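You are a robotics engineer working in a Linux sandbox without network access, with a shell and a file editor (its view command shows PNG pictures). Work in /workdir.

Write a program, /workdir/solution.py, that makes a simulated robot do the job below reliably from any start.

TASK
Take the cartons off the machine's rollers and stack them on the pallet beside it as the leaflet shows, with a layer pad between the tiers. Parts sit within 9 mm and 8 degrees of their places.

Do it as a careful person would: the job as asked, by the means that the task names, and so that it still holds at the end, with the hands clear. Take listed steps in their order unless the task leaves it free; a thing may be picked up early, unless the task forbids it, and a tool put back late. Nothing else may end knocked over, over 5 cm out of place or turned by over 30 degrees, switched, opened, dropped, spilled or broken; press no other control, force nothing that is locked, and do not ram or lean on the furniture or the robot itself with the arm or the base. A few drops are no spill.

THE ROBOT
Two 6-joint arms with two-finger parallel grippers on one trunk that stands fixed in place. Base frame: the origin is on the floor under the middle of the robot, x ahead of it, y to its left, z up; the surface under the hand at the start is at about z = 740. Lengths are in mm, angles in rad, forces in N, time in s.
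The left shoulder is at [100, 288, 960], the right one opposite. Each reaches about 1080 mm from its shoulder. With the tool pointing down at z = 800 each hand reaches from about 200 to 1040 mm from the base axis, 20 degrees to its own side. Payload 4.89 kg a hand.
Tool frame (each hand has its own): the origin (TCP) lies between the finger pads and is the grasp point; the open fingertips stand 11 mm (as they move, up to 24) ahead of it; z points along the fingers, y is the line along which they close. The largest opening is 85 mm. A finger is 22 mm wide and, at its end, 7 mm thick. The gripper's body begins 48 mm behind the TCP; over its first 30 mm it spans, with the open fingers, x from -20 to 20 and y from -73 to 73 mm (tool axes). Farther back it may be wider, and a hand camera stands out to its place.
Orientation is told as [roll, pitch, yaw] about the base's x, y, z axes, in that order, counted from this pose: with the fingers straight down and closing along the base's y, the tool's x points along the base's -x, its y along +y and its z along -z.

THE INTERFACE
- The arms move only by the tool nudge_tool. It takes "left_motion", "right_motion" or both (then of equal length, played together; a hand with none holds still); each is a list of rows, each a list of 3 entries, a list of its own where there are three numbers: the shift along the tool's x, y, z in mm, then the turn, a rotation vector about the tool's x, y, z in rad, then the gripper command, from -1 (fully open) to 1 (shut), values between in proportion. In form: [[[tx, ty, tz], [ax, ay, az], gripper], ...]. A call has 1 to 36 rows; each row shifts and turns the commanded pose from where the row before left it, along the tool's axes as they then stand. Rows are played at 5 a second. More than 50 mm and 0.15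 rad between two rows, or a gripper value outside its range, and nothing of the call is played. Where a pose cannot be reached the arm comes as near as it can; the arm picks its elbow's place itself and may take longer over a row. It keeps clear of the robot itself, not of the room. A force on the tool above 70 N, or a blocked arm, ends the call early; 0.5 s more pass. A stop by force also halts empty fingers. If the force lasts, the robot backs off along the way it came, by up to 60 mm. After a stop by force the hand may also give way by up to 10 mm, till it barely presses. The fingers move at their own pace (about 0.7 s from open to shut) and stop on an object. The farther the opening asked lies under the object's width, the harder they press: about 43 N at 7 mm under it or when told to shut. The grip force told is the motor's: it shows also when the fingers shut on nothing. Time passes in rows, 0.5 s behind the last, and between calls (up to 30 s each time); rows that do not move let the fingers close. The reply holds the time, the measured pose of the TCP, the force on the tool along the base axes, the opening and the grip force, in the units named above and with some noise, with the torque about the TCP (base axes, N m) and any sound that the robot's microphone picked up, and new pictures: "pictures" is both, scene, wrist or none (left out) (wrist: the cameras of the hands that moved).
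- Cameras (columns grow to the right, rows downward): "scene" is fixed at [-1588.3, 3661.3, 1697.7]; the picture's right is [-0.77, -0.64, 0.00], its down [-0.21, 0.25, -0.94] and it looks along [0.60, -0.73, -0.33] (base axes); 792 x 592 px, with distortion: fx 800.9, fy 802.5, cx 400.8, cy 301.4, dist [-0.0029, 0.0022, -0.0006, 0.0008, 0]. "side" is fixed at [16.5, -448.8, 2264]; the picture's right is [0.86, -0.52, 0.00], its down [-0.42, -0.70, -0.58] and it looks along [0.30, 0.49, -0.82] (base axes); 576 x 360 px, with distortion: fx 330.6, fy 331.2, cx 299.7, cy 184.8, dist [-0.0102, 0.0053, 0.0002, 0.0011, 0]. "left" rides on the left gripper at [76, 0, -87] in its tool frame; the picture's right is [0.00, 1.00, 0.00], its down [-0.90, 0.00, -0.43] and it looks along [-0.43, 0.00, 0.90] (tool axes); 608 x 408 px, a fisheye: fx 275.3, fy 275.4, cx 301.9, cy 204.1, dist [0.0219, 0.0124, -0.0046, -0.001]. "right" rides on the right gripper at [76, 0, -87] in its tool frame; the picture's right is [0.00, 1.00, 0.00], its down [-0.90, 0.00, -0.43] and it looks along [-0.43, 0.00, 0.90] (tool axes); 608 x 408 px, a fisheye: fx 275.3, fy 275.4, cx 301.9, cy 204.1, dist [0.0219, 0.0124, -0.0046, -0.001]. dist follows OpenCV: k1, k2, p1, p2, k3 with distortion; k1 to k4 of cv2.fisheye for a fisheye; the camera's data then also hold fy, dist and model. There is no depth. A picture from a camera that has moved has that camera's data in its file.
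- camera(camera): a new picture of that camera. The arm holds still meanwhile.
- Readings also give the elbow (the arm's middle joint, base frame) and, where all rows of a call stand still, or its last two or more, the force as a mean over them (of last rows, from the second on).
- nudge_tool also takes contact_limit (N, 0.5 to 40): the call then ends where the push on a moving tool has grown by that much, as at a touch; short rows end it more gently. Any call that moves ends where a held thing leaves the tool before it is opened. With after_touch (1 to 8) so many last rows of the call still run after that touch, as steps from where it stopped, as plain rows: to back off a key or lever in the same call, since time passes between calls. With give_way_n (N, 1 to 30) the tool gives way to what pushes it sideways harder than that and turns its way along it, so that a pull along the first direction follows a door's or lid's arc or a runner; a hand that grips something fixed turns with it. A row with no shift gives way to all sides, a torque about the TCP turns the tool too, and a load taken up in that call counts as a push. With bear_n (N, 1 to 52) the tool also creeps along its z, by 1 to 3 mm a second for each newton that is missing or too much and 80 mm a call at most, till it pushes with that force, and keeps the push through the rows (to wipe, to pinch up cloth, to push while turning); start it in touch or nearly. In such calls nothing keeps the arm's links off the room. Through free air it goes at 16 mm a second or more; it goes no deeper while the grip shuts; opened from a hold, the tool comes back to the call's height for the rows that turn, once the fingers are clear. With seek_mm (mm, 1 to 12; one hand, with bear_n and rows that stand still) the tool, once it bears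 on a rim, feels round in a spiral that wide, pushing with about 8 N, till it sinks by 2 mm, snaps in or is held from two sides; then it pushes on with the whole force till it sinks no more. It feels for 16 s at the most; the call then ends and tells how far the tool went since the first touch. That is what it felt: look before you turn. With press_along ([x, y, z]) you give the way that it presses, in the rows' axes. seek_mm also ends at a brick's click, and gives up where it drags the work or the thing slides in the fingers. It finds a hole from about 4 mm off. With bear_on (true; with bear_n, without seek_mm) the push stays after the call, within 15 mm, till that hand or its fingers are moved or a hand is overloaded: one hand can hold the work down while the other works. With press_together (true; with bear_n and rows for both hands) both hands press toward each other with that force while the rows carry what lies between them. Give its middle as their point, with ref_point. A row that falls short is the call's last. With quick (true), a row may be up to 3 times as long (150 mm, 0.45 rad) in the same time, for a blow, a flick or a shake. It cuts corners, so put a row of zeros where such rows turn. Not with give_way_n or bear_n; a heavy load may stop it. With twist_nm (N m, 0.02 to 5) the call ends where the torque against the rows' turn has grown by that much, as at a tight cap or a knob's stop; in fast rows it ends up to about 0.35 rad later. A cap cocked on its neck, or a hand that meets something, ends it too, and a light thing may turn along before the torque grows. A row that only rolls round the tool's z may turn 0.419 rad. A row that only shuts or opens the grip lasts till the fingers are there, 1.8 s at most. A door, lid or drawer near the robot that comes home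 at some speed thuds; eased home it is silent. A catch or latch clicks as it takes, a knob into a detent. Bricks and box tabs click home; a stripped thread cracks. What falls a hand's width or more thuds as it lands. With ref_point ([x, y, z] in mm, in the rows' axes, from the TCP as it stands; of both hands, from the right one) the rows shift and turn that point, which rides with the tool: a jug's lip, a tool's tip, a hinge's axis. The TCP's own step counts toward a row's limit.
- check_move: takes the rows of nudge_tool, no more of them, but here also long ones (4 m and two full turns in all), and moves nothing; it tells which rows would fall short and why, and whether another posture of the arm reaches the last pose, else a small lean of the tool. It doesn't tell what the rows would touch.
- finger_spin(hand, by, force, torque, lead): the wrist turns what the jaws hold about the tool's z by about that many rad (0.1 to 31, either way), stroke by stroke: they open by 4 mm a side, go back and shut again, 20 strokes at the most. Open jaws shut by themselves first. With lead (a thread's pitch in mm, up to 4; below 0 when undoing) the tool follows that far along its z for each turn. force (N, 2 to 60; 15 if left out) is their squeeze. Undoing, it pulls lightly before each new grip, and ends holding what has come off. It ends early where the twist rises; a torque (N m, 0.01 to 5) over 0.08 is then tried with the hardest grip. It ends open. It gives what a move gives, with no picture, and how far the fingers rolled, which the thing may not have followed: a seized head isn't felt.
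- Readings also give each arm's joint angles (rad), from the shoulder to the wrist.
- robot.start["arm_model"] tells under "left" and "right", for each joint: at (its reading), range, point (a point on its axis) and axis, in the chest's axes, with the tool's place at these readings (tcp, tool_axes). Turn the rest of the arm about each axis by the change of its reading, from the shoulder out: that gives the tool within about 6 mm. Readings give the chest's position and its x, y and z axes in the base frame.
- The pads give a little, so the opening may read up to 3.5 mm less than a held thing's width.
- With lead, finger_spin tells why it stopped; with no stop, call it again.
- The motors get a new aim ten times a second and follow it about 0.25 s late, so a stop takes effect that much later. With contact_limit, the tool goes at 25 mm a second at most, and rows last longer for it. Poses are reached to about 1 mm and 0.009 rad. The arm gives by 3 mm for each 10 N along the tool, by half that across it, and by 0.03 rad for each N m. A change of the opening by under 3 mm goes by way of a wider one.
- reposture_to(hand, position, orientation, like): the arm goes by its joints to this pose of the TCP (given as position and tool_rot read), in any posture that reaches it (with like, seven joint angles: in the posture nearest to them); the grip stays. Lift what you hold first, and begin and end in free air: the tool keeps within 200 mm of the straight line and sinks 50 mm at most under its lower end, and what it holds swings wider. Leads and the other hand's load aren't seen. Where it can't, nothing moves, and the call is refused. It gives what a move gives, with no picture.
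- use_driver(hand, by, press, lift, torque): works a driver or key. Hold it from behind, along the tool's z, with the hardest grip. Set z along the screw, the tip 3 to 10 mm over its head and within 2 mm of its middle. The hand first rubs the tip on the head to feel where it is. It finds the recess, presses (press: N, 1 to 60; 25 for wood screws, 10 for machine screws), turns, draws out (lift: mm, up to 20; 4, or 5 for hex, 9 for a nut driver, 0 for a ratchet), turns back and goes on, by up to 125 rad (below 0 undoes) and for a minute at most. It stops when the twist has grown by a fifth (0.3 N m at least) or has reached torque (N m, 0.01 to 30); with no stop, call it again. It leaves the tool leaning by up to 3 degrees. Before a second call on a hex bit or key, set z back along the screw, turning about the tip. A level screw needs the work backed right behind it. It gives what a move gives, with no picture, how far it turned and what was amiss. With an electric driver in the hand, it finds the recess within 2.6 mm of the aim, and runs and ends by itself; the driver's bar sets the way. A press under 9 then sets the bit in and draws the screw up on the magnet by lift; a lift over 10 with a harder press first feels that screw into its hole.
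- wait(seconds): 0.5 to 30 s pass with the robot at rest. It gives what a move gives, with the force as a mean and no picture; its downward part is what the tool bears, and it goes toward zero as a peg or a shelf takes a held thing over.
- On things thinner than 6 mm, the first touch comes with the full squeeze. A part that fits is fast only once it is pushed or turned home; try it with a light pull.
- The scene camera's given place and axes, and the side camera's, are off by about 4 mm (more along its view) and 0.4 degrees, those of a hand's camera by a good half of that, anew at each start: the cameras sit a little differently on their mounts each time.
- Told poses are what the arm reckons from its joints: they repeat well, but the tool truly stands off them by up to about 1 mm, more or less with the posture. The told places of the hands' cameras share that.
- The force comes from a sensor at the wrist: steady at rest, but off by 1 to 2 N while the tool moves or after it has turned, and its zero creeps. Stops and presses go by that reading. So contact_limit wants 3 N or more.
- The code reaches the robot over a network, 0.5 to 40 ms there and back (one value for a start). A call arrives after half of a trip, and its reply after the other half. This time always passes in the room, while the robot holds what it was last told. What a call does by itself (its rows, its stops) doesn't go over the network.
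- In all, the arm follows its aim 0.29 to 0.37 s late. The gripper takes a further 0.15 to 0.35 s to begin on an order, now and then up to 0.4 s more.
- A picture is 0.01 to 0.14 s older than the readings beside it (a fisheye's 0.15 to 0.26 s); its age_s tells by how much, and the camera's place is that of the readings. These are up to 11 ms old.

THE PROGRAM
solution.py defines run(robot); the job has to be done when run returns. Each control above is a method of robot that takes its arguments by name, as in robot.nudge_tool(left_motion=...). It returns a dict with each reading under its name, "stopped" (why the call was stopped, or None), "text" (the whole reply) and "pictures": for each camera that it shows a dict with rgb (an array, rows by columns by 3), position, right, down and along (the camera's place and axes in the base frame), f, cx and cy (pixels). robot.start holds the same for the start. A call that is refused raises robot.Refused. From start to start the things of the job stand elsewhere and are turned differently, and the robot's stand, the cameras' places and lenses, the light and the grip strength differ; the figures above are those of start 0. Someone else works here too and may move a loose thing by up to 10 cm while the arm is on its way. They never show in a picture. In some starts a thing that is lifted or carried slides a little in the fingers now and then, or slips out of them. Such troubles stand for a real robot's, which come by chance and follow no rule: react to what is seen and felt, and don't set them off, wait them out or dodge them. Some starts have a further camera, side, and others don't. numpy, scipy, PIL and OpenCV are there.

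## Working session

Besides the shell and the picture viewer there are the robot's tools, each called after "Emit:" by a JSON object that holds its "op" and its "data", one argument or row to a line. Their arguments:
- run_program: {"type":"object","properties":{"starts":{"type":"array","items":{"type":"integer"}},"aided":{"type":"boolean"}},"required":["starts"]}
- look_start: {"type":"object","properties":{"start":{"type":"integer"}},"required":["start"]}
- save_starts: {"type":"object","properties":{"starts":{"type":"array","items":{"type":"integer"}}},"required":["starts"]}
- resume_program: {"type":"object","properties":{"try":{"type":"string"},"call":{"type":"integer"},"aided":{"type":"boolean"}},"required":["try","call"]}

Start 0 reads:
t: 0.0
left_position: [478.7, 407.6, 1006.5]
left_tool_rot: [0.0, 0.0, 0.0]
left_force: [0.0, 0.0, 0.0]
left_moment: [0.0, 0.0, 0.0]
left_opening: 85.2
left_grip_force: 0.0
left_joint angles: [-0.297, -0.173, 0.0, 2.082, 1.909, 1.571, -0.297]
left_elbow: [-8.1, 392.0, 1378.9]
right_position: [551.8, -100.5, 1005.3]
right_tool_rot: [0.0, 0.0, 0.0]
right_force: [0.0, 0.0, 0.0]
right_moment: [0.0, 0.0, 0.0]
right_opening: 85.2
right_grip_force: 0.0
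right_joint angles: [0.346, 0.236, 0.0, 1.662, 1.899, 1.571, 0.346]
right_elbow: [151.0, -379.9, 1373.0]
chest position: [-0.0, -0.1, 960.0]
chest axes: [[1.0, -0.0002, 0.0], [0.0002, 1.0, 0.0], [0.0, 0.0, 1.0]]
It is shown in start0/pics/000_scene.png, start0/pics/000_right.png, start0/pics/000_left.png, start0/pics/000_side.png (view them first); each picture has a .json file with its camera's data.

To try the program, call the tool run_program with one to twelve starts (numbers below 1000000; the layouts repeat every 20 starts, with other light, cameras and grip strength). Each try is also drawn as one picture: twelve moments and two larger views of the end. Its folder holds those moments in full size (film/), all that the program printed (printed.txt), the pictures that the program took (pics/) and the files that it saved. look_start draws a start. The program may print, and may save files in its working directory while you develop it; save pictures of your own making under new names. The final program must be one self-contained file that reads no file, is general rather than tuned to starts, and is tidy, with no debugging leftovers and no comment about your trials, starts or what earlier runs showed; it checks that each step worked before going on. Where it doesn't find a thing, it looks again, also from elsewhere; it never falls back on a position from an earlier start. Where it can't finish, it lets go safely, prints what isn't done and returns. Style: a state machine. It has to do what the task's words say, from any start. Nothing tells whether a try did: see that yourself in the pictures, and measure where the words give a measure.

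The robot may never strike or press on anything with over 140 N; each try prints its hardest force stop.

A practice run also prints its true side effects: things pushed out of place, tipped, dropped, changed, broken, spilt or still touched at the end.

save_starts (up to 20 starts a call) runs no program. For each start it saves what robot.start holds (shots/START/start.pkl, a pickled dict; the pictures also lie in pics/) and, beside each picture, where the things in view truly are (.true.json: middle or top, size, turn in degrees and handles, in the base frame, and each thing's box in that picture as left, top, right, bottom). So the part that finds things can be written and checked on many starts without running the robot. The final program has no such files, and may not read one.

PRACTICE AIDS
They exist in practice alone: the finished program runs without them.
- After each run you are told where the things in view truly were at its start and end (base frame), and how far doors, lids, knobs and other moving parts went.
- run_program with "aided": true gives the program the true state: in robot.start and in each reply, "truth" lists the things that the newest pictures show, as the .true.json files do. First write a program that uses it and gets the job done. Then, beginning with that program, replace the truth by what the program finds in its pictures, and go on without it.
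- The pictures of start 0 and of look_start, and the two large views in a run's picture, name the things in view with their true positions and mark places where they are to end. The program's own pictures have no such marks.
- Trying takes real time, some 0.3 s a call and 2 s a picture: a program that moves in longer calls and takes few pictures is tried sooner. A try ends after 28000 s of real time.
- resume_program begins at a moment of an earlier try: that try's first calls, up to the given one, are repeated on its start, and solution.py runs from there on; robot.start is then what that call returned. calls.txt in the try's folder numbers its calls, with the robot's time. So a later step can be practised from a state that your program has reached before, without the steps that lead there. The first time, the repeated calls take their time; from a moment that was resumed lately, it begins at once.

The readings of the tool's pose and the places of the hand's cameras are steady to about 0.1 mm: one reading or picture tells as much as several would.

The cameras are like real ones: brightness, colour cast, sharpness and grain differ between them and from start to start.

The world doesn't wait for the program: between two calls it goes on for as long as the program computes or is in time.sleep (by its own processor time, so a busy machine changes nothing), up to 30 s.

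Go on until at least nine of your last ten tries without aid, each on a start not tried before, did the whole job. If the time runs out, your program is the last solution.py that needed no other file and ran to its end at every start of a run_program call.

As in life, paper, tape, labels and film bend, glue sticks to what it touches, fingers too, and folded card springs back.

```bash
cd /workdir; ls -laR . | head -60; for f in start0/pics/*.json; do echo $f; cat $f; echo; done; nproc; free -g; python3 -V
```

```text
.:
total 16
drwxr-xr-x  4 agent agent 4096 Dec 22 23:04 .
drwxr-xr-x 22 root  root  4096 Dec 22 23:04 ..
drwxr-xr-x  2 agent agent 4096 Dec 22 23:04 pics
drwxr-xr-x  3 agent agent 4096 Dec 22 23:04 start0

./pics:
total 8
drwxr-xr-x 2 agent agent 4096 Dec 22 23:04 .
drwxr-xr-x 4 agent agent 4096 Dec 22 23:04 ..

./start0:
total 12
drwxr-xr-x 3 agent agent 4096 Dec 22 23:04 .
drwxr-xr-x 4 agent agent 4096 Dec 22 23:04 ..
drwxr-xr-x 2 agent agent 4096 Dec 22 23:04 pics

./start0/pics:
total 1676
drwxr-xr-x 2 agent agent   4096 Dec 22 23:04 .
drwxr-xr-x 3 agent agent   4096 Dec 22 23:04 ..
-rw-r--r-- 1 agent agent    268 Jan  1  1970 000_left.json
-rw-r--r-- 1 agent agent 357604 Jan  1  1970 000_left.png
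-rw-r--r-- 1 agent agent    271 Jan  1  1970 000_right.json
-rw-r--r-- 1 agent agent 333122 Jan  1  1970 000_right.png
-rw-r--r-- 1 agent agent    276 Jan  1  1970 000_scene.json
-rw-r--r-- 1 agent agent 632893 Jan  1  1970 000_scene.png
-rw-r--r-- 1 agent agent    274 Jan  1  1970 000_side.json
-rw-r--r-- 1 agent agent 358632 Jan  1  1970 000_side.png
start0/pics/000_left.json
{"position": [403.7, 407.4, 1094.5], "right": [-0.001, 1.0, -0.0014], "down": [0.903, 0.0015, 0.4295], "along": [0.4295, -0.0007, -0.903], "f": 275.3, "cx": 301.9, "cy": 204.1, "fy": 275.4, "dist": [0.0219, 0.0124, -0.0046, -0.001], "model": "fisheye", "age_s": 0.223}
start0/pics/000_right.json
{"position": [475.9, -100.5, 1092.6], "right": [-0.0009, 1.0, -0.0001], "down": [0.9027, 0.0008, 0.4303], "along": [0.4303, 0.0003, -0.9027], "f": 275.3, "cx": 301.9, "cy": 204.1, "fy": 275.4, "dist": [0.0219, 0.0124, -0.0046, -0.001], "model": "fisheye", "age_s": 0.227}
start0/pics/000_scene.json
{"position": [-1588.3, 3661.3, 1697.7], "right": [-0.7684, -0.64, 0.0], "down": [-0.2094, 0.2514, -0.945], "along": [0.6048, -0.7261, -0.3271], "f": 800.9, "cx": 400.8, "cy": 301.4, "fy": 802.5, "dist": [-0.0029, 0.0022, -0.0006, 0.0008, 0], "model": "radial", "age_s": 0.073}
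start0/pics/000_side.json
{"position": [16.5, -448.8, 2264.0], "right": [0.8562, -0.5167, 0.0], "down": [-0.4218, -0.6989, -0.5776], "along": [0.2984, 0.4945, -0.8163], "f": 330.6, "cx": 299.7, "cy": 184.8, "fy": 331.2, "dist": [-0.0102, 0.0053, 0.0002, 0.0011, 0], "model": "radial", "age_s": 0.084}
2
               total        used        free      shared  buff/cache   available
Mem:               3           0           3           0           0           3
Swap:              0           0           0
Python 3.13.15
```

View /workdir/start0/pics/000_scene.png

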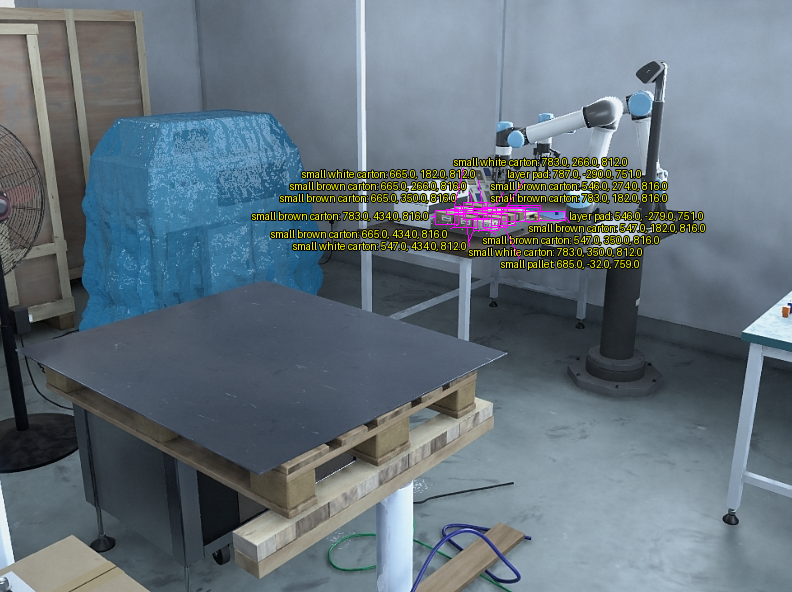

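View /workdir/start0/pics/000_right.png

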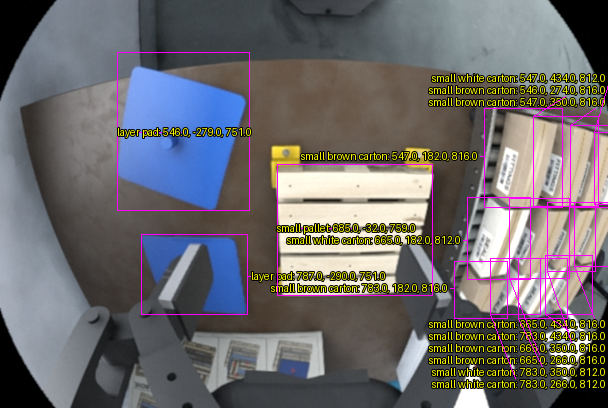

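View /workdir/start0/pics/000_left.png

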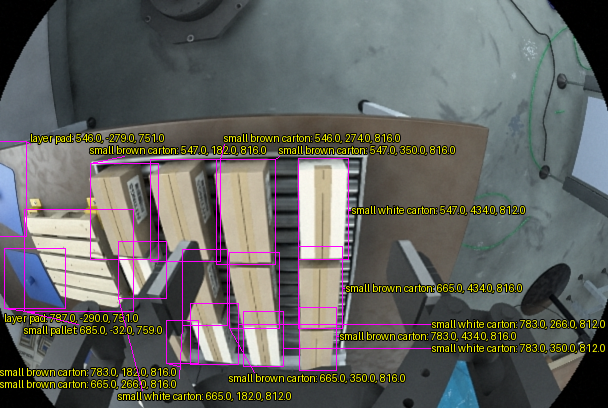

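View /workdir/start0/pics/000_side.png

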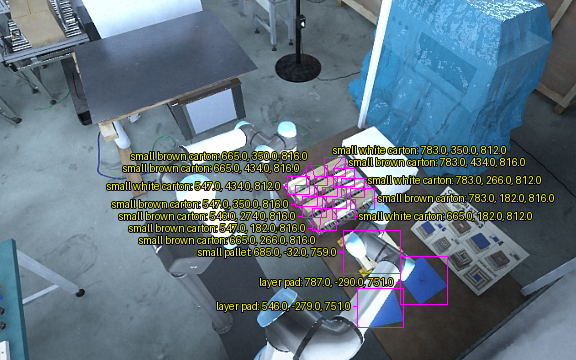

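Emit:
{"op": "save_starts", "data": {
  "starts": [0,1,2,3,4,5,6,7,8,9,10,11,12,13,14,15,16,17,18,19]
}}

```text
shots/0: start.pkl, pics/000_scene.true.json, pics/000_right.true.json, pics/000_left.true.json, pics/000_side.true.json
shots/1: start.pkl, pics/000_scene.true.json, pics/000_right.true.json, pics/000_left.true.json, pics/000_side.true.json
shots/2: start.pkl, pics/000_scene.true.json, pics/000_right.true.json, pics/000_left.true.json, pics/000_side.true.json
shots/3: start.pkl, pics/000_scene.true.json, pics/000_right.true.json, pics/000_left.true.json, pics/000_side.true.json
shots/4: start.pkl, pics/000_scene.true.json, pics/000_right.true.json, pics/000_left.true.json, pics/000_side.true.json
shots/5: start.pkl, pics/000_scene.true.json, pics/000_right.true.json, pics/000_left.true.json, pics/000_side.true.json
shots/6: start.pkl, pics/000_scene.true.json, pics/000_right.true.json, pics/000_left.true.json, pics/000_side.true.json
shots/7: start.pkl, pics/000_scene.true.json, pics/000_right.true.json, pics/000_left.true.json, pics/000_side.true.json
shots/8: start.pkl, pics/000_scene.true.json, pics/000_right.true.json, pics/000_left.true.json, pics/000_side.true.json
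shots/9: start.pkl, pics/000_scene.true.json, pics/000_right.true.json, pics/000_left.true.json, pics/000_side.true.json
shots/10: start.pkl, pics/000_scene.true.json, pics/000_right.true.json, pics/000_left.true.json, pics/000_side.true.json
shots/11: start.pkl, pics/000_scene.true.json, pics/000_right.true.json, pics/000_left.true.json, pics/000_side.true.json
shots/12: start.pkl, pics/000_scene.true.json, pics/000_right.true.json, pics/000_left.true.json, pics/000_side.true.json
shots/13: start.pkl, pics/000_scene.true.json, pics/000_right.true.json, pics/000_left.true.json, pics/000_side.true.json
shots/14: start.pkl, pics/000_scene.true.json, pics/000_right.true.json, pics/000_left.true.json, pics/000_side.true.json
shots/15: start.pkl, pics/000_scene.true.json, pics/000_right.true.json, pics/000_left.true.json, pics/000_side.true.json
shots/16: start.pkl, pics/000_scene.true.json, pics/000_right.true.json, pics/000_left.true.json, pics/000_side.true.json
shots/17: start.pkl, pics/000_scene.true.json, pics/000_right.true.json, pics/000_left.true.json, pics/000_side.true.json
shots/18: start.pkl, pics/000_scene.true.json, pics/000_right.true.json, pics/000_left.true.json, pics/000_side.true.json
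shots/19: start.pkl, pics/000_scene.true.json, pics/000_right.true.json, pics/000_left.true.json, pics/000_side.true.json
```

```bash
cd /workdir; ls -R shots/0; cat shots/0/pics/000_left.true.json; echo; cat shots/0/pics/000_side.true.json; python3 -c "
import pickle
s=pickle.load(open('shots/0/start.pkl','rb'))
for k,v in s.items():
    if k=='pictures':
        for c,p in v.items(): print(c,{a:(b if a!='rgb' else b.shape) for a,b in p.items()})
    else: print(k,repr(v))
"
```

```text
shots/0:
pics
start.pkl

shots/0/pics:
000_left.json
000_left.png
000_left.true.json
000_right.json
000_right.png
000_right.true.json
000_scene.json
000_scene.png
000_scene.true.json
000_side.json
000_side.png
000_side.true.json
{"time_s": 0.0, "things": [{"name": "small brown carton", "centre": [547.0, 182.0, 816.0], "size": [110.0, 50.0, 48.0], "yaw": 0.0, "tilt": 0, "foot_top_z": [792.0, 840.0], "box": [90, 163, 158, 259]}, {"name": "small brown carton", "centre": [783.0, 182.0, 816.0], "size": [110.0, 50.0, 48.0], "yaw": 1.0, "tilt": 0, "foot_top_z": [792.0, 840.0], "box": [166, 320, 198, 363]}, {"name": "small brown carton", "centre": [665.0, 434.0, 816.0], "size": [110.0, 50.0, 48.0], "yaw": 1.0, "tilt": 0, "foot_top_z": [792.0, 840.0], "box": [298, 246, 342, 328]}, {"name": "small brown carton", "centre": [547.0, 350.0, 816.0], "size": [110.0, 50.0, 48.0], "yaw": 1.0, "tilt": 0, "foot_top_z": [792.0, 840.0], "box": [216, 159, 275, 264]}, {"name": "layer pad", "centre": [546.0, -279.0, 751.0], "size": [170.0, 170.0, 22.0], "yaw": 159.0, "tilt": 0, "foot_top_z": [740.0, 762.0], "box": [-21, 141, 26, 236]}, {"name": "small brown carton", "centre": [783.0, 434.0, 816.0], "size": [110.0, 50.0, 48.0], "yaw": 1.0, "tilt": 0, "foot_top_z": [792.0, 840.0], "box": [299, 307, 336, 370]}, {"name":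 "small brown carton", "centre": [665.0, 350.0, 816.0], "size": [110.0, 50.0, 48.0], "yaw": 1.0, "tilt": 0, "foot_top_z": [792.0, 840.0], "box": [229, 252, 279, 328]}, {"name": "small brown carton", "centre": [546.0, 274.0, 816.0], "size": [110.0, 50.0, 48.0], "yaw": 2.0, "tilt": 0, "foot_top_z": [792.0, 840.0], "box": [150, 159, 220, 261]}, {"name": "small brown carton", "centre": [665.0, 266.0, 816.0], "size": [110.0, 50.0, 48.0], "yaw": 0.0, "tilt": 0, "foot_top_z": [792.0, 840.0], "box": [182, 249, 227, 325]}, {"name": "layer pad", "centre": [787.0, -290.0, 751.0], "size": [170.0, 170.0, 22.0], "yaw": -90.0, "tilt": 0, "foot_top_z": [740.0, 762.0], "box": [4, 248, 65, 308]}, {"name": "small white carton", "centre": [547.0, 434.0, 812.0], "size": [110.0, 50.0, 40.0], "yaw": 1.0, "tilt": 0, "foot_top_z": [792.0, 832.0], "box": [298, 158, 348, 259]}, {"name": "small white carton", "centre": [665.0, 182.0, 812.0], "size": [110.0, 50.0, 40.0], "yaw": 1.0, "tilt": 0, "foot_top_z": [792.0, 832.0], "box": [118, 241, 166, 298]}, {"name": "small white carton", "centre": [783.0, 350.0, 812.0], "size": [110.0, 50.0, 40.0], "yaw": 0.0, "tilt": 0, "foot_top_z": [792.0, 832.0], "box": [243, 311, 283, 366]}, {"name": "small white carton", "centre": [783.0, 266.0, 812.0], "size": [110.0, 50.0, 40.0], "yaw": -1.0, "tilt": 0, "foot_top_z": [792.0, 832.0], "box": [190, 303, 238, 364]}, {"name": "small pallet", "centre": [685.0, -32.0, 759.0], "size": [200.0, 200.0, 38.0], "yaw": -90.0, "tilt": 0, "foot_top_z": [740.0, 778.0], "box": [24, 209, 133, 311]}]}
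{"time_s": 0.0, "things": [{"name": "small brown carton", "centre": [547.0, 182.0, 816.0], "size": [110.0, 50.0, 48.0], "yaw": 0.0, "tilt": 0, "foot_top_z": [792.0, 840.0], "box": [312, 208, 336, 230]}, {"name": "small brown carton", "centre": [783.0, 182.0, 816.0], "size": [110.0, 50.0, 48.0], "yaw": 1.0, "tilt": 0, "foot_top_z": [792.0, 840.0], "box": [350, 188, 374, 209]}, {"name": "small brown carton", "centre": [665.0, 434.0, 816.0], "size": [110.0, 50.0, 48.0], "yaw": 1.0, "tilt": 0, "foot_top_z": [792.0, 840.0], "box": [306, 165, 327, 185]}, {"name": "small brown carton", "centre": [547.0, 350.0, 816.0], "size": [110.0, 50.0, 48.0], "yaw": 1.0, "tilt": 0, "foot_top_z": [792.0, 840.0], "box": [295, 185, 317, 206]}, {"name": "layer pad", "centre": [546.0, -279.0, 751.0], "size": [170.0, 170.0, 22.0], "yaw": 159.0, "tilt": 0, "foot_top_z": [740.0, 762.0], "box": [357, 288, 403, 327]}, {"name": "small brown carton", "centre": [783.0, 434.0, 816.0], "size": [110.0, 50.0, 48.0], "yaw": 1.0, "tilt": 0, "foot_top_z": [792.0, 840.0], "box": [324, 157, 345, 176]}, {"name": "small brown carton", "centre": [665.0, 350.0, 816.0], "size": [110.0, 50.0, 48.0], "yaw": 1.0, "tilt": 0, "foot_top_z": [792.0, 840.0], "box": [314, 176, 337, 196]}, {"name": "small brown carton", "centre": [546.0, 274.0, 816.0], "size": [110.0, 50.0, 48.0], "yaw": 2.0, "tilt": 0, "foot_top_z": [792.0, 840.0], "box": [302, 196, 326, 217]}, {"name": "small brown carton", "centre": [665.0, 266.0, 816.0], "size": [110.0, 50.0, 48.0], "yaw": 0.0, "tilt": 0, "foot_top_z": [792.0, 840.0], "box": [322, 187, 346, 208]}, {"name": "layer pad", "centre": [787.0, -290.0, 751.0], "size": [170.0, 170.0, 22.0], "yaw": -90.0, "tilt": 0, "foot_top_z": [740.0, 762.0], "box": [400, 256, 447, 304]}, {"name": "small white carton",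 "centre": [547.0, 434.0, 812.0], "size": [110.0, 50.0, 40.0], "yaw": 1.0, "tilt": 0, "foot_top_z": [792.0, 832.0], "box": [287, 176, 309, 194]}, {"name": "small white carton", "centre": [665.0, 182.0, 812.0], "size": [110.0, 50.0, 40.0], "yaw": 1.0, "tilt": 0, "foot_top_z": [792.0, 832.0], "box": [332, 199, 355, 219]}, {"name": "small white carton", "centre": [783.0, 350.0, 812.0], "size": [110.0, 50.0, 40.0], "yaw": 0.0, "tilt": 0, "foot_top_z": [792.0, 832.0], "box": [333, 168, 354, 186]}, {"name": "small white carton", "centre": [783.0, 266.0, 812.0], "size": [110.0, 50.0, 40.0], "yaw": -1.0, "tilt": 0, "foot_top_z": [792.0, 832.0], "box": [341, 178, 364, 197]}, {"name": "small pallet", "centre": [685.0, -32.0, 759.0], "size": [200.0, 200.0, 38.0], "yaw": -90.0, "tilt": 0, "foot_top_z": [740.0, 778.0], "box": [343, 230, 400, 273]}]}stopped None
text 't: 0.0\nleft_position: [478.7, 407.6, 1006.5]\nleft_tool_rot: [0.0, 0.0, 0.0]\nleft_force: [0.0, 0.0, 0.0]\nleft_moment: [0.0, 0.0, 0.0]\nleft_opening: 85.2\nleft_grip_force: 0.0\nleft_joint angles: [-0.297, -0.173, 0.0, 2.082, 1.909, 1.571, -0.297]\nleft_elbow: [-8.1, 392.0, 1378.9]\nright_position: [551.8, -100.5, 1005.3]\nright_tool_rot: [0.0, 0.0, 0.0]\nright_force: [0.0, 0.0, 0.0]\nright_moment: [0.0, 0.0, 0.0]\nright_opening: 85.2\nright_grip_force: 0.0\nright_joint angles: [0.346, 0.236, 0.0, 1.662, 1.899, 1.571, 0.346]\nright_elbow: [151.0, -379.9, 1373.0]\nchest position: [-0.0, -0.1, 960.0]\nchest axes: [[1.0, -0.0002, 0.0], [0.0002, 1.0, 0.0], [0.0, 0.0, 1.0]]'
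t 0.0
left_position [478.7, 407.6, 1006.5]
left_tool_rot [0.0, 0.0, 0.0]
left_force [0.0, 0.0, 0.0]
left_moment [0.0, 0.0, 0.0]
left_opening 85.2
left_grip_force 0.0
left_joint angles [-0.297, -0.173, 0.0, 2.082, 1.909, 1.571, -0.297]
left_elbow [-8.1, 392.0, 1378.9]
right_position [551.8, -100.5, 1005.3]
right_tool_rot [0.0, 0.0, 0.0]
right_force [0.0, 0.0, 0.0]
right_moment [0.0, 0.0, 0.0]
right_opening 85.2
right_grip_force 0.0
right_joint angles [0.346, 0.236, 0.0, 1.662, 1.899, 1.571, 0.346]
right_elbow [151.0, -379.9, 1373.0]
chest position [-0.0, -0.1, 960.0]
chest axes [[1.0, -0.0002, 0.0], [0.0002, 1.0, 0.0], [0.0, 0.0, 1.0]]
scene {'position': array([-1588.3,  3661.3,  1697.7]), 'right': array([-0.7684, -0.64  ,  0.    ]), 'down': array([-0.2094,  0.2514, -0.945 ]), 'along': array([ 0.6048, -0.7261, -0.3271]), 'f': 800.9, 'cx': 400.8, 'cy': 301.4, 'fy': 802.5, 'dist': array([-0.0029,  0.0022, -0.0006,  0.0008,  0.    ]), 'model': 'radial', 'age_s': 0.073, 'rgb': (592, 792, 3)}
right {'position': array([ 475.9, -100.5, 1092.6]), 'right': array([-9.e-04,  1.e+00, -1.e-04]), 'down': array([9.027e-01, 8.000e-04, 4.303e-01]), 'along': array([ 4.303e-01,  3.000e-04, -9.027e-01]), 'f': 275.3, 'cx': 301.9, 'cy': 204.1, 'fy': 275.4, 'dist': array([ 0.0219,  0.0124, -0.0046, -0.001 ]), 'model': 'fisheye', 'age_s': 0.227, 'rgb': (408, 608, 3)}
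left {'position': array([ 403.7,  407.4, 1094.5]), 'right': array([-0.001 ,  1.    , -0.0014]), 'down': array([0.903 , 0.0015, 0.4295]), 'along': array([ 4.295e-01, -7.000e-04, -9.030e-01]), 'f': 275.3, 'cx': 301.9, 'cy': 204.1, 'fy': 275.4, 'dist': array([ 0.0219,  0.0124, -0.0046, -0.001 ]), 'model': 'fisheye', 'age_s': 0.223, 'rgb': (408, 608, 3)}
side {'position': array([  16.5, -448.8, 2264. ]), 'right': array([ 0.8562, -0.5167,  0.    ]), 'down': array([-0.4218, -0.6989, -0.5776]), 'along': array([ 0.2984,  0.4945, -0.8163]), 'f': 330.6, 'cx': 299.7, 'cy': 184.8, 'fy': 331.2, 'dist': array([-0.0102,  0.0053,  0.0002,  0.0011,  0.    ]), 'model': 'radial', 'age_s': 0.084, 'rgb': (360, 576, 3)}
arm_model {'left': {'at': [-0.29653, -0.17226, 0.0, 2.08148, 1.90869, 1.5701, -0.29688], 'range': [[-2.96706, 2.96706], [-1.65806, 1.95477], [0.0, 0.0], [0.03491, 2.86234], [-1.15192, 4.76475], [-2.96706, 2.96706], [-3.05433, 3.05433]], 'point': [[60.0, 420.0, 0.0], [100.3, 288.0, 0.0], [100.3, 288.0, 0.0], [-7.6, 392.0, 418.7], [346.0, 500.1, 288.6], [383.1, 378.6, 288.6], [478.7, 407.7, 188.5]], 'axis': [[0.0, 0.0, -1.0], [-0.2922, 0.9564, 0.0], [0.0, 0.0, 0.0], [-0.2922, 0.9564, 0.0], [0.2922, -0.9564, 0.0], [0.9564, 0.2922, -0.0006], [0.0004, 0.0008, 1.0]], 'slides': [False, False, False, False, False, False, False], 'tcp': [478.6, 407.6, 46.5], 'tool_axes': [[-1.0, 0.0004, 0.0004], [0.0004, 1.0, -0.0008], [-0.0004, -0.0008, -1.0]]}, 'right': {'at': [0.34575, 0.23614, 0.0, 1.66173, 1.89839, 1.57045, 0.34627], 'range': [[-2.96706, 2.96706], [-1.65806, 1.95477], [0.0, 0.0], [0.03491, 2.86234], [-1.15192, 4.76475], [-2.96706, 2.96706], [-3.05433, 3.05433]], 'point': [[60.0, -420.0, 0.0], [13.2, -290.2, 0.0], [13.2, -290.2, 0.0], [151.2, -379.7, 413.2], [500.5, -253.9, 287.3],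 [457.4, -134.4, 287.3], [551.6, -100.5, 187.3]], 'axis': [[0.0, 0.0, 1.0], [-0.3388, 0.9408, 0.0], [0.0, 0.0, 0.0], [-0.3388, 0.9408, 0.0], [0.3388, -0.9408, 0.0], [-0.9408, -0.3388, -0.0006], [0.0005, 0.0005, -1.0]], 'slides': [False, False, False, False, False, False, False], 'tcp': [551.6, -100.4, 45.3], 'tool_axes': [[-1.0, 0.0005, -0.0005], [0.0005, 1.0, 0.0005], [0.0005, 0.0005, -1.0]]}}
```

```bash
cd /workdir; cat > summ.py <<'E'
import json,glob,pickle,numpy as np
for s in range(20):
    th={}
    for f in glob.glob(f'shots/{s}/pics/*.true.json'):
        for t in json.load(open(f))['things']:
            th[(t['name'],tuple(t['centre']))]=t
    st=pickle.load(open(f'shots/{s}/start.pkl','rb'))
    print('==',s,list(st['pictures']),st['left_position'],st['right_position'],st['left_tool_rot'],st['right_tool_rot'],st['chest position'])
    for k in sorted(th):
        t=th[k]; print('   ',t['name'],t['centre'],t['size'],t['yaw'],t['foot_top_z'],{a:b for a,b in t.items() if a not in('name','centre','size','yaw','foot_top_z','box','tilt')})
E
python3 summ.py | sed 's/\.0//g; s/ {}//; s/small //' | head -150
```

```text
== 0 ['scene', 'right', 'left', 'side'] [478.7, 407.6, 1006.5] [551.8, -100.5, 1005.3] [0, 0, 0] [0, 0, 0] [-0, -0.1, 960]
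    layer pad [546, -279, 751] [170, 170, 22] 159 [740, 762]
    layer pad [787, -290, 751] [170, 170, 22] -90 [740, 762]
    brown carton [546, 274, 816] [110, 50, 48] 2 [792, 840]
    brown carton [547, 182, 816] [110, 50, 48] 0 [792, 840]
    brown carton [547, 350, 816] [110, 50, 48] 1 [792, 840]
    brown carton [665, 266, 816] [110, 50, 48] 0 [792, 840]
    brown carton [665, 350, 816] [110, 50, 48] 1 [792, 840]
    brown carton [665, 434, 816] [110, 50, 48] 1 [792, 840]
    brown carton [783, 182, 816] [110, 50, 48] 1 [792, 840]
    brown carton [783, 434, 816] [110, 50, 48] 1 [792, 840]
    pallet [685, -32, 759] [200, 200, 38] -90 [740, 778]
    white carton [547, 434, 812] [110, 50, 40] 1 [792, 832]
    white carton [665, 182, 812] [110, 50, 40] 1 [792, 832]
    white carton [783, 266, 812] [110, 50, 40] -1 [792, 832]
    white carton [783, 350, 812] [110, 50, 40] 0 [792, 832]
== 1 ['scene', 'right', 'left', 'side'] [614.7, 392.1, 1068.8] [548.4, -115.8, 1025] [0, 0, 0] [0, 0, 0] [-0.1, -0.2, 960]
    layer pad [481, -286, 751] [170, 170, 22] 82 [740, 762]
    layer pad [680, -305, 751] [170, 170, 22] -90 [740, 762]
    leaflet [897, -317, 873] [420, 193, 265] -87 [740, 1005]
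    brown carton [447, 182, 816] [110, 50, 48] 0 [792, 840]
    brown carton [447, 266, 816] [110, 50, 48] 1 [792, 840]
    brown carton [447, 350, 816] [110, 50, 48] 1 [792, 840]
    brown carton [565, 266, 816] [110, 50, 48] 0 [792, 840]
    brown carton [565, 350, 816] [110, 50, 48] 1 [792, 840]
    brown carton [565, 434, 816] [110, 50, 48] 1 [792, 840]
    brown carton [683, 182, 816] [110, 50, 48] 1 [792, 840]
    brown carton [683, 434, 816] [110, 50, 48] 1 [792, 840]
    pallet [585, -32, 759] [200, 200, 38] -90 [740, 778]
    white carton [447, 434, 812] [110, 50, 40] 1 [792, 832]
    white carton [565, 182, 812] [110, 50, 40] 1 [792, 832]
    white carton [683, 266, 812] [110, 50, 40] -1 [792, 832]
    white carton [683, 350, 812] [110, 50, 40] 0 [792, 832]
== 2 ['scene', 'right', 'left', 'side'] [551.9, 338.6, 1048.4] [537.4, -159.4, 1062.4] [0, 0, 0] [0, 0, -002] [-0, -0, 960]
    layer pad [554, -265, 751] [170, 170, 22] 89 [740, 762]
    layer pad [760, -340, 751] [170, 170, 22] -86 [740, 762]
    brown carton [547, 182, 816] [110, 50, 48] 0 [792, 840]
    brown carton [547, 266, 816] [110, 50, 48] 1 [792, 840]
    brown carton [547, 350, 816] [110, 50, 48] 1 [792, 840]
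    brown carton [665, 266, 816] [110, 50, 48] 0 [792, 840]
    brown carton [665, 350, 816] [110, 50, 48] 1 [792, 840]
    brown carton [665, 434, 816] [110, 50, 48] 1 [792, 840]
    brown carton [783, 182, 816] [110, 50, 48] 1 [792, 840]
    brown carton [783, 434, 816] [110, 50, 48] 1 [792, 840]
    pallet [685, -32, 759] [200, 200, 38] -90 [740, 778]
    white carton [547, 434, 812] [110, 50, 40] 1 [792, 832]
    white carton [665, 182, 812] [110, 50, 40] 1 [792, 832]
    white carton [783, 266, 812] [110, 50, 40] -1 [792, 832]
    white carton [783, 350, 812] [110, 50, 40] 0 [792, 832]
== 3 ['scene', 'right', 'left', 'side'] [538.6, 249.4, 1100.6] [576.1, -226.9, 1037.4] [0, 0, 0] [0, 0, 0] [0, 0.1, 959.9]
    layer pad [467, -441, 751] [170, 170, 22] 64 [740, 762]
    layer pad [690, -389, 751] [170, 170, 22] -91 [740, 762]
    leaflet [916, -424, 873] [420, 193, 265] -97 [740, 1005]
    brown carton [447, 82, 816] [110, 50, 48] 0 [792, 840]
    brown carton [447, 166, 816] [110, 50, 48] 1 [792, 840]
    brown carton [447, 250, 816] [110, 50, 48] 1 [792, 840]
    brown carton [565, 166, 816] [110, 50, 48] 0 [792, 840]
    brown carton [565, 250, 816] [110, 50, 48] 1 [792, 840]
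    brown carton [565, 334, 816] [110, 50, 48] 1 [792, 840]
    brown carton [683, 82, 816] [110, 50, 48] 1 [792, 840]
    brown carton [683, 334, 816] [110, 50, 48] 1 [792, 840]
    pallet [585, -132, 759] [200, 200, 38] -90 [740, 778]
    white carton [447, 334, 812] [110, 50, 40] 1 [792, 832]
    white carton [565, 82, 812] [110, 50, 40] 1 [792, 832]
    white carton [683, 166, 812] [110, 50, 40] -1 [792, 832]
    white carton [683, 250, 812] [110, 50, 40] 0 [792, 832]
== 4 ['scene', 'right', 'left', 'side'] [654.8, 309.9, 1069.6] [532.5, -175.2, 1060.7] [0, -002, 0] [0, 0, 0] [0, -0, 959.9]
    layer pad [650, -427, 751] [170, 170, 22] -92 [740, 762]
    layer pad [868, -377, 751] [170, 170, 22] 90 [740, 762]
    brown carton [597, 82, 816] [110, 50, 48] 0 [792, 840]
    brown carton [597, 166, 816] [110, 50, 48] 1 [792, 840]
    brown carton [597, 250, 816] [110, 50, 48] 1 [792, 840]
    brown carton [715, 166, 816] [110, 50, 48] 0 [792, 840]
    brown carton [715, 250, 816] [110, 50, 48] 1 [792, 840]
    brown carton [715, 334, 816] [110, 50, 48] 1 [792, 840]
    brown carton [833, 82, 816] [110, 50, 48] 1 [792, 840]
    brown carton [833, 334, 816] [110, 50, 48] 1 [792, 840]
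    pallet [735, -132, 759] [200, 200, 38] -90 [740, 778]
    white carton [597, 334, 812] [110, 50, 40] 1 [792, 832]
    white carton [715, 82, 812] [110, 50, 40] 1 [792, 832]
    white carton [833, 166, 812] [110, 50, 40] -1 [792, 832]
    white carton [833, 250, 812] [110, 50, 40] 0 [792, 832]
== 5 ['scene', 'right', 'left', 'side'] [587, 251, 1002.2] [537.5, -156.9, 1047.6] [0, 0, 0] [0, 0, 0] [0.1, -0.1, 960.1]
    layer pad [530, -368, 751] [170, 170, 22] 9 [740, 762]
    layer pad [741, -355, 751] [170, 170, 22] 85 [740, 762]
    brown carton [497, 82, 816] [110, 50, 48] 0 [792, 840]
    brown carton [497, 166, 816] [110, 50, 48] 1 [792, 840]
    brown carton [497, 250, 816] [110, 50, 48] 1 [792, 840]
    brown carton [615, 166, 816] [110, 50, 48] 0 [792, 840]
    brown carton [615, 250, 816] [110, 50, 48] 1 [792, 840]
    brown carton [615, 334, 816] [110, 50, 48] 1 [792, 840]
    brown carton [733, 82, 816] [110, 50, 48] 1 [792, 840]
    brown carton [733, 334, 816] [110, 50, 48] 1 [792, 840]
    pallet [635, -132, 759] [200, 200, 38] -90 [740, 778]
    white carton [497, 334, 812] [110, 50, 40] 1 [792, 832]
    white carton [615, 82, 812] [110, 50, 40] 1 [792, 832]
    white carton [733, 166, 812] [110, 50, 40] -1 [792, 832]
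    white carton [733, 250, 812] [110, 50, 40] 0 [792, 832]
== 6 ['scene', 'right', 'left', 'side'] [555.7, 356.3, 1028.6] [553, -93.3, 991.2] [0, -002, 0] [0, 0, -002] [-0.1, -0.1, 960.1]
    layer pad [460, -401, 751] [170, 170, 22] -90 [740, 762]
    layer pad [668, -387, 751] [170, 170, 22] -79 [740, 762]
    brown carton [447, 132, 816] [110, 50, 48] 0 [792, 840]
    brown carton [447, 216, 816] [110, 50, 48] 1 [792, 840]
    brown carton [447, 300, 816] [110, 50, 48] 1 [792, 840]
    brown carton [565, 216, 816] [110, 50, 48] 0 [792, 840]
    brown carton [565, 300, 816] [110, 50, 48] 1 [792, 840]
    brown carton [565, 384, 816] [110, 50, 48] 1 [792, 840]
    brown carton [683, 132, 816] [110, 50, 48] 1 [792, 840]
    brown carton [683, 384, 816] [110, 50, 48] 1 [792, 840]
    pallet [585, -82, 759] [200, 200, 38] -90 [740, 778]
    white carton [447, 384, 812] [110, 50, 40] 1 [792, 832]
    white carton [565, 132, 812] [110, 50, 40] 1 [792, 832]
    white carton [683, 216, 812] [110, 50, 40] -1 [792, 832]
    white carton [683, 300, 812] [110, 50, 40] 0 [792, 832]
== 7 ['scene', 'right', 'left', 'side'] [659.6, 326.7, 1076.4] [594.5, -256.6, 1055.9] [0, 0, -002] [0, 0, -001] [0.1, 0, 960.1]
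    layer pad [536, -337, 751] [170, 170, 22] -95 [740, 762]
    layer pad [764, -425, 751] [170, 170, 22] -71 [740, 762]
    brown carton [497, 82, 816] [110, 50, 48] 0 [792, 840]
    brown carton [497, 166, 816] [110, 50, 48] 1 [792, 840]
    brown carton [497, 250, 816] [110, 50, 48] 1 [792, 840]
    brown carton [615, 166, 816] [110, 50, 48] 0 [792, 840]
    brown carton [615, 250, 816] [110, 50, 48] 1 [792, 840]
    brown carton [615, 334, 816] [110, 50, 48] 1 [792, 840]
    brown carton [733, 82, 816] [110, 50, 48] 1 [792, 840]
    brown carton [733, 334, 816] [110, 50, 48] 1 [792, 840]
    pallet [635, -132, 759] [200, 200, 38] -90 [740, 778]
    white carton [497, 334, 812] [110, 50, 40] 1 [792, 832]
    white carton [615, 82, 812] [110, 50, 40] 1 [792, 832]
    white carton [733, 166, 812] [110, 50, 40] -1 [792, 832]
    white carton [733, 250, 812] [110, 50, 40] 0 [792, 832]
== 8 ['scene', 'right', 'left', 'side'] [638.5, 442.3, 1097.5] [554.2, -84.9, 1012.9] [002, 0, 0] [002, -002, 0] [-0.1, -0, 960]
    layer pad [561, -424, 751] [170, 170, 22] -10 [740, 762]
    layer pad [821, -319, 751] [170, 170, 22] -87 [740, 762]
    brown carton [547, 132, 816] [110, 50, 48] 0 [792, 840]
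    brown carton [547, 216, 816] [110, 50, 48] 1 [792, 840]
    brown carton [547, 300, 816] [110, 50, 48] 1 [792, 840]
    brown carton [665, 216, 816] [110, 50, 48] 0 [792, 840]
    brown carton [665, 300, 816] [110, 50, 48] 1 [792, 840]
    brown carton [665, 384, 816] [110, 50, 48] 1 [792, 840]
    brown carton [783, 132, 816] [110, 50, 48] 1 [792, 840]
    brown carton [783, 384, 816] [110, 50, 48] 1 [792, 840]
    pallet [685, -82, 759] [200, 200, 38] -90 [740, 778]
    white carton [547, 384, 812] [110, 50, 40] 1 [792, 832]
    white carton [665, 132, 812] [110, 50, 40] 1 [792, 832]
    white carton [783, 216, 812] [110, 50, 40] -1 [792, 832]
    white carton [783, 300, 812] [110, 50, 40] 0 [792, 832]
== 9 ['scene', 'right', 'left', 'side'] [611.4, 282.9, 1032] [528, -188, 1081.5] [-002, 0, 0] [0, 0, 0] [0, -0.1, 960.1]
    layer pad [569, -407, 751] [170, 170, 22] -91 [740, 762]
    layer pad [783, -384, 751] [170, 170, 22] 83 [740, 762]
    brown carton [545, 264, 816] [110, 50, 48] 2 [792, 840]
```

```bash
cd /workdir; cat > summ2.py <<'E'
import json,glob,pickle,numpy as np
for s in range(20):
    th={}
    for f in glob.glob(f'shots/{s}/pics/*.true.json'):
        for t in json.load(open(f))['things']:
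            th[(t['name'],tuple(t['centre']))]=t
    st=pickle.load(open(f'shots/{s}/start.pkl','rb'))
    P=[t for t in th.values() if 'pallet' in t['name']][0]
    c=np.array(P['centre'])
    print('==',s,len(st['pictures']),np.round(st['left_position']).astype(int),np.round(st['right_position']).astype(int),'pal',P['centre'],P['yaw'],P['size'])
    o=''
    for k in sorted(th):
        t=th[k]
        if 'carton' in t['name']:
            d=(np.array(t['centre'])-c).astype(int); o+=f"{t['name'][6]}{d[0]},{d[1]} "
        elif 'pallet' not in t['name']: print('     ',t['name'],t['centre'],t['yaw'],end='')
    print('\n     ',o)
E
python3 summ2.py | sed 's/\.0//g'
python3 - <<'E'
import pickle,cv2,numpy as np
for cam in ['right','left','side']:
    ims=[]
    for s in range(20):
        st=pickle.load(open(f'/workdir/shots/{s}/start.pkl','rb'))
        p=st['pictures'].get(cam)
        im=p['rgb'][:,:,::-1].copy() if p else np.zeros((360,576,3),np.uint8)
        im=cv2.resize(im,(500,335),interpolation=cv2.INTER_AREA)
        cv2.putText(im,str(s),(5,25),0,0.8,(0,255,255),2)
        ims.append(im)
    cv2.imwrite(f'/workdir/m_{cam}.png',np.vstack([np.hstack(ims[i*4:i*4+4]) for i in range(5)]))
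E
```

```text
== 0 4 [ 479  408 1006] [ 552 -100 1005] pal [685, -32, 759] -90 [200, 200, 38]
      layer pad [546, -279, 751] 159      layer pad [787, -290, 751] -90
      b-139,306 b-138,214 b-138,382 b-20,298 b-20,382 b-20,466 b98,214 b98,466 w-138,466 w-20,214 w98,298 w98,382 
== 1 4 [ 615  392 1069] [ 548 -116 1025] pal [585, -32, 759] -90 [200, 200, 38]
      layer pad [481, -286, 751] 82      layer pad [680, -305, 751] -90      leaflet [897, -317, 873] -87
      b-138,214 b-138,298 b-138,382 b-20,298 b-20,382 b-20,466 b98,214 b98,466 w-138,466 w-20,214 w98,298 w98,382 
== 2 4 [ 552  339 1048] [ 537 -159 1062] pal [685, -32, 759] -90 [200, 200, 38]
      layer pad [554, -265, 751] 89      layer pad [760, -340, 751] -86
      b-138,214 b-138,298 b-138,382 b-20,298 b-20,382 b-20,466 b98,214 b98,466 w-138,466 w-20,214 w98,298 w98,382 
== 3 4 [ 539  249 1101] [ 576 -227 1037] pal [585, -132, 759] -90 [200, 200, 38]
      layer pad [467, -441, 751] 64      layer pad [690, -389, 751] -91      leaflet [916, -424, 873] -97
      b-138,214 b-138,298 b-138,382 b-20,298 b-20,382 b-20,466 b98,214 b98,466 w-138,466 w-20,214 w98,298 w98,382 
== 4 4 [ 655  310 1070] [ 532 -175 1061] pal [735, -132, 759] -90 [200, 200, 38]
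      layer pad [650, -427, 751] -92      layer pad [868, -377, 751] 90
      b-138,214 b-138,298 b-138,382 b-20,298 b-20,382 b-20,466 b98,214 b98,466 w-138,466 w-20,214 w98,298 w98,382 
== 5 4 [ 587  251 1002] [ 538 -157 1048] pal [635, -132, 759] -90 [200, 200, 38]
      layer pad [530, -368, 751] 9      layer pad [741, -355, 751] 85
      b-138,214 b-138,298 b-138,382 b-20,298 b-20,382 b-20,466 b98,214 b98,466 w-138,466 w-20,214 w98,298 w98,382 
== 6 4 [ 556  356 1029] [553 -93 991] pal [585, -82, 759] -90 [200, 200, 38]
      layer pad [460, -401, 751] -90      layer pad [668, -387, 751] -79
      b-138,214 b-138,298 b-138,382 b-20,298 b-20,382 b-20,466 b98,214 b98,466 w-138,466 w-20,214 w98,298 w98,382 
== 7 4 [ 660  327 1076] [ 594 -257 1056] pal [635, -132, 759] -90 [200, 200, 38]
      layer pad [536, -337, 751] -95      layer pad [764, -425, 751] -71
      b-138,214 b-138,298 b-138,382 b-20,298 b-20,382 b-20,466 b98,214 b98,466 w-138,466 w-20,214 w98,298 w98,382 
== 8 4 [ 638  442 1098] [ 554  -85 1013] pal [685, -82, 759] -90 [200, 200, 38]
      layer pad [561, -424, 751] -10      layer pad [821, -319, 751] -87
      b-138,214 b-138,298 b-138,382 b-20,298 b-20,382 b-20,466 b98,214 b98,466 w-138,466 w-20,214 w98,298 w98,382 
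== 9 4 [ 611  283 1032] [ 528 -188 1082] pal [685, -132, 759] -90 [200, 200, 38]
      layer pad [569, -407, 751] -91      layer pad [783, -384, 751] 83
      b-140,396 b-139,294 b-138,214 b-20,298 b-20,382 b-20,466 b98,214 b98,466 w-138,466 w-20,214 w98,298 w98,382 
== 10 4 [ 665  288 1028] [ 606 -214  993] pal [635, -132, 759] -90 [200, 200, 38]
      layer pad [541, -409, 751] -92      layer pad [730, -405, 751] -90      leaflet [958, -356, 873] -94
      b-138,214 b-138,298 b-138,382 b-20,298 b-20,382 b-20,466 b98,214 b98,466 w-138,466 w-20,214 w98,298 w98,382 
== 11 4 [ 512  330 1031] [ 544 -134 1042] pal [585, -82, 759] -90 [200, 200, 38]
      layer pad [470, -393, 751] 94      layer pad [680, -371, 751] -93
      b-138,214 b-138,298 b-138,382 b-20,298 b-20,382 b-20,466 b98,214 b98,466 w-138,466 w-20,214 w98,298 w98,382 
== 12 4 [ 467  490 1092] [560  -7 995] pal [585, 18, 759] -90 [200, 200, 38]
      layer pad [470, -325, 751] 6      layer pad [674, -264, 751] -86
      b-138,214 b-138,298 b-138,382 b-20,298 b-20,382 b-20,466 b98,214 b98,466 w-138,466 w-20,214 w98,298 w98,382 
== 13 4 [ 592  497 1049] [ 654 -135 1026] pal [585, -32, 759] -90 [200, 200, 38]
      layer pad [478, -305, 751] -90      layer pad [686, -274, 751] -97      leaflet [903, -180, 873] -87
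      b-138,214 b-138,298 b-138,382 b-20,298 b-20,382 b-20,466 b98,214 b98,466 w-138,466 w-20,214 w98,298 w98,382 
== 14 4 [ 489  364 1041] [ 557  -58 1088] pal [735, -32, 759] -90 [200, 200, 38]
      layer pad [626, -329, 751] -89      layer pad [836, -261, 751] 163
      b-138,214 b-138,298 b-138,382 b-20,298 b-20,382 b-20,466 b98,214 b98,466 w-138,466 w-20,214 w98,298 w98,382 
== 15 4 [ 695  316 1039] [ 654 -239 1002] pal [635, -132, 759] -90 [200, 200, 38]
      layer pad [524, -452, 751] -99      layer pad [726, -387, 751] -88      leaflet [953, -299, 873] -83
      b-138,214 b-138,298 b-138,382 b-20,298 b-20,382 b-20,466 b98,214 b98,466 w-138,466 w-20,214 w98,298 w98,382 
== 16 4 [ 619  284 1052] [ 536 -165 1048] pal [685, -82, 759] -90 [200, 200, 38]
      layer pad [568, -387, 751] -98      layer pad [768, -463, 751] -91
      b-138,214 b-138,298 b-138,382 b-20,298 b-20,382 b-20,466 b98,214 b98,466 w-138,466 w-20,214 w98,298 w98,382 
== 17 4 [ 585  437 1009] [ 557  -61 1080] pal [635, -32, 759] -90 [200, 200, 38]
      layer pad [517, -396, 751] -175      layer pad [777, -286, 751] -177
      b-138,214 b-138,298 b-138,382 b-20,298 b-20,382 b-20,466 b98,214 b98,466 w-138,466 w-20,214 w98,298 w98,382 
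== 18 4 [ 555  373 1013] [ 572 -170 1038] pal [585, -82, 759] -90 [200, 200, 38]
      layer pad [482, -313, 751] -96      layer pad [709, -366, 751] -99      leaflet [937, -225, 873] -95
      b-138,214 b-138,298 b-138,382 b-20,298 b-20,382 b-20,466 b98,214 b98,466 w-138,466 w-20,214 w98,298 w98,382 
== 19 4 [ 570  434 1076] [ 610  -89 1012] pal [535, -32, 759] -90 [200, 200, 38]
      layer pad [436, -263, 751] 179      layer pad [664, -320, 751] 85      leaflet [888, -236, 873] -91
      b-138,214 b-138,298 b-138,382 b-20,298 b-20,382 b-20,466 b98,214 b98,466 w-138,466 w-20,214 w98,298 w98,382 
```

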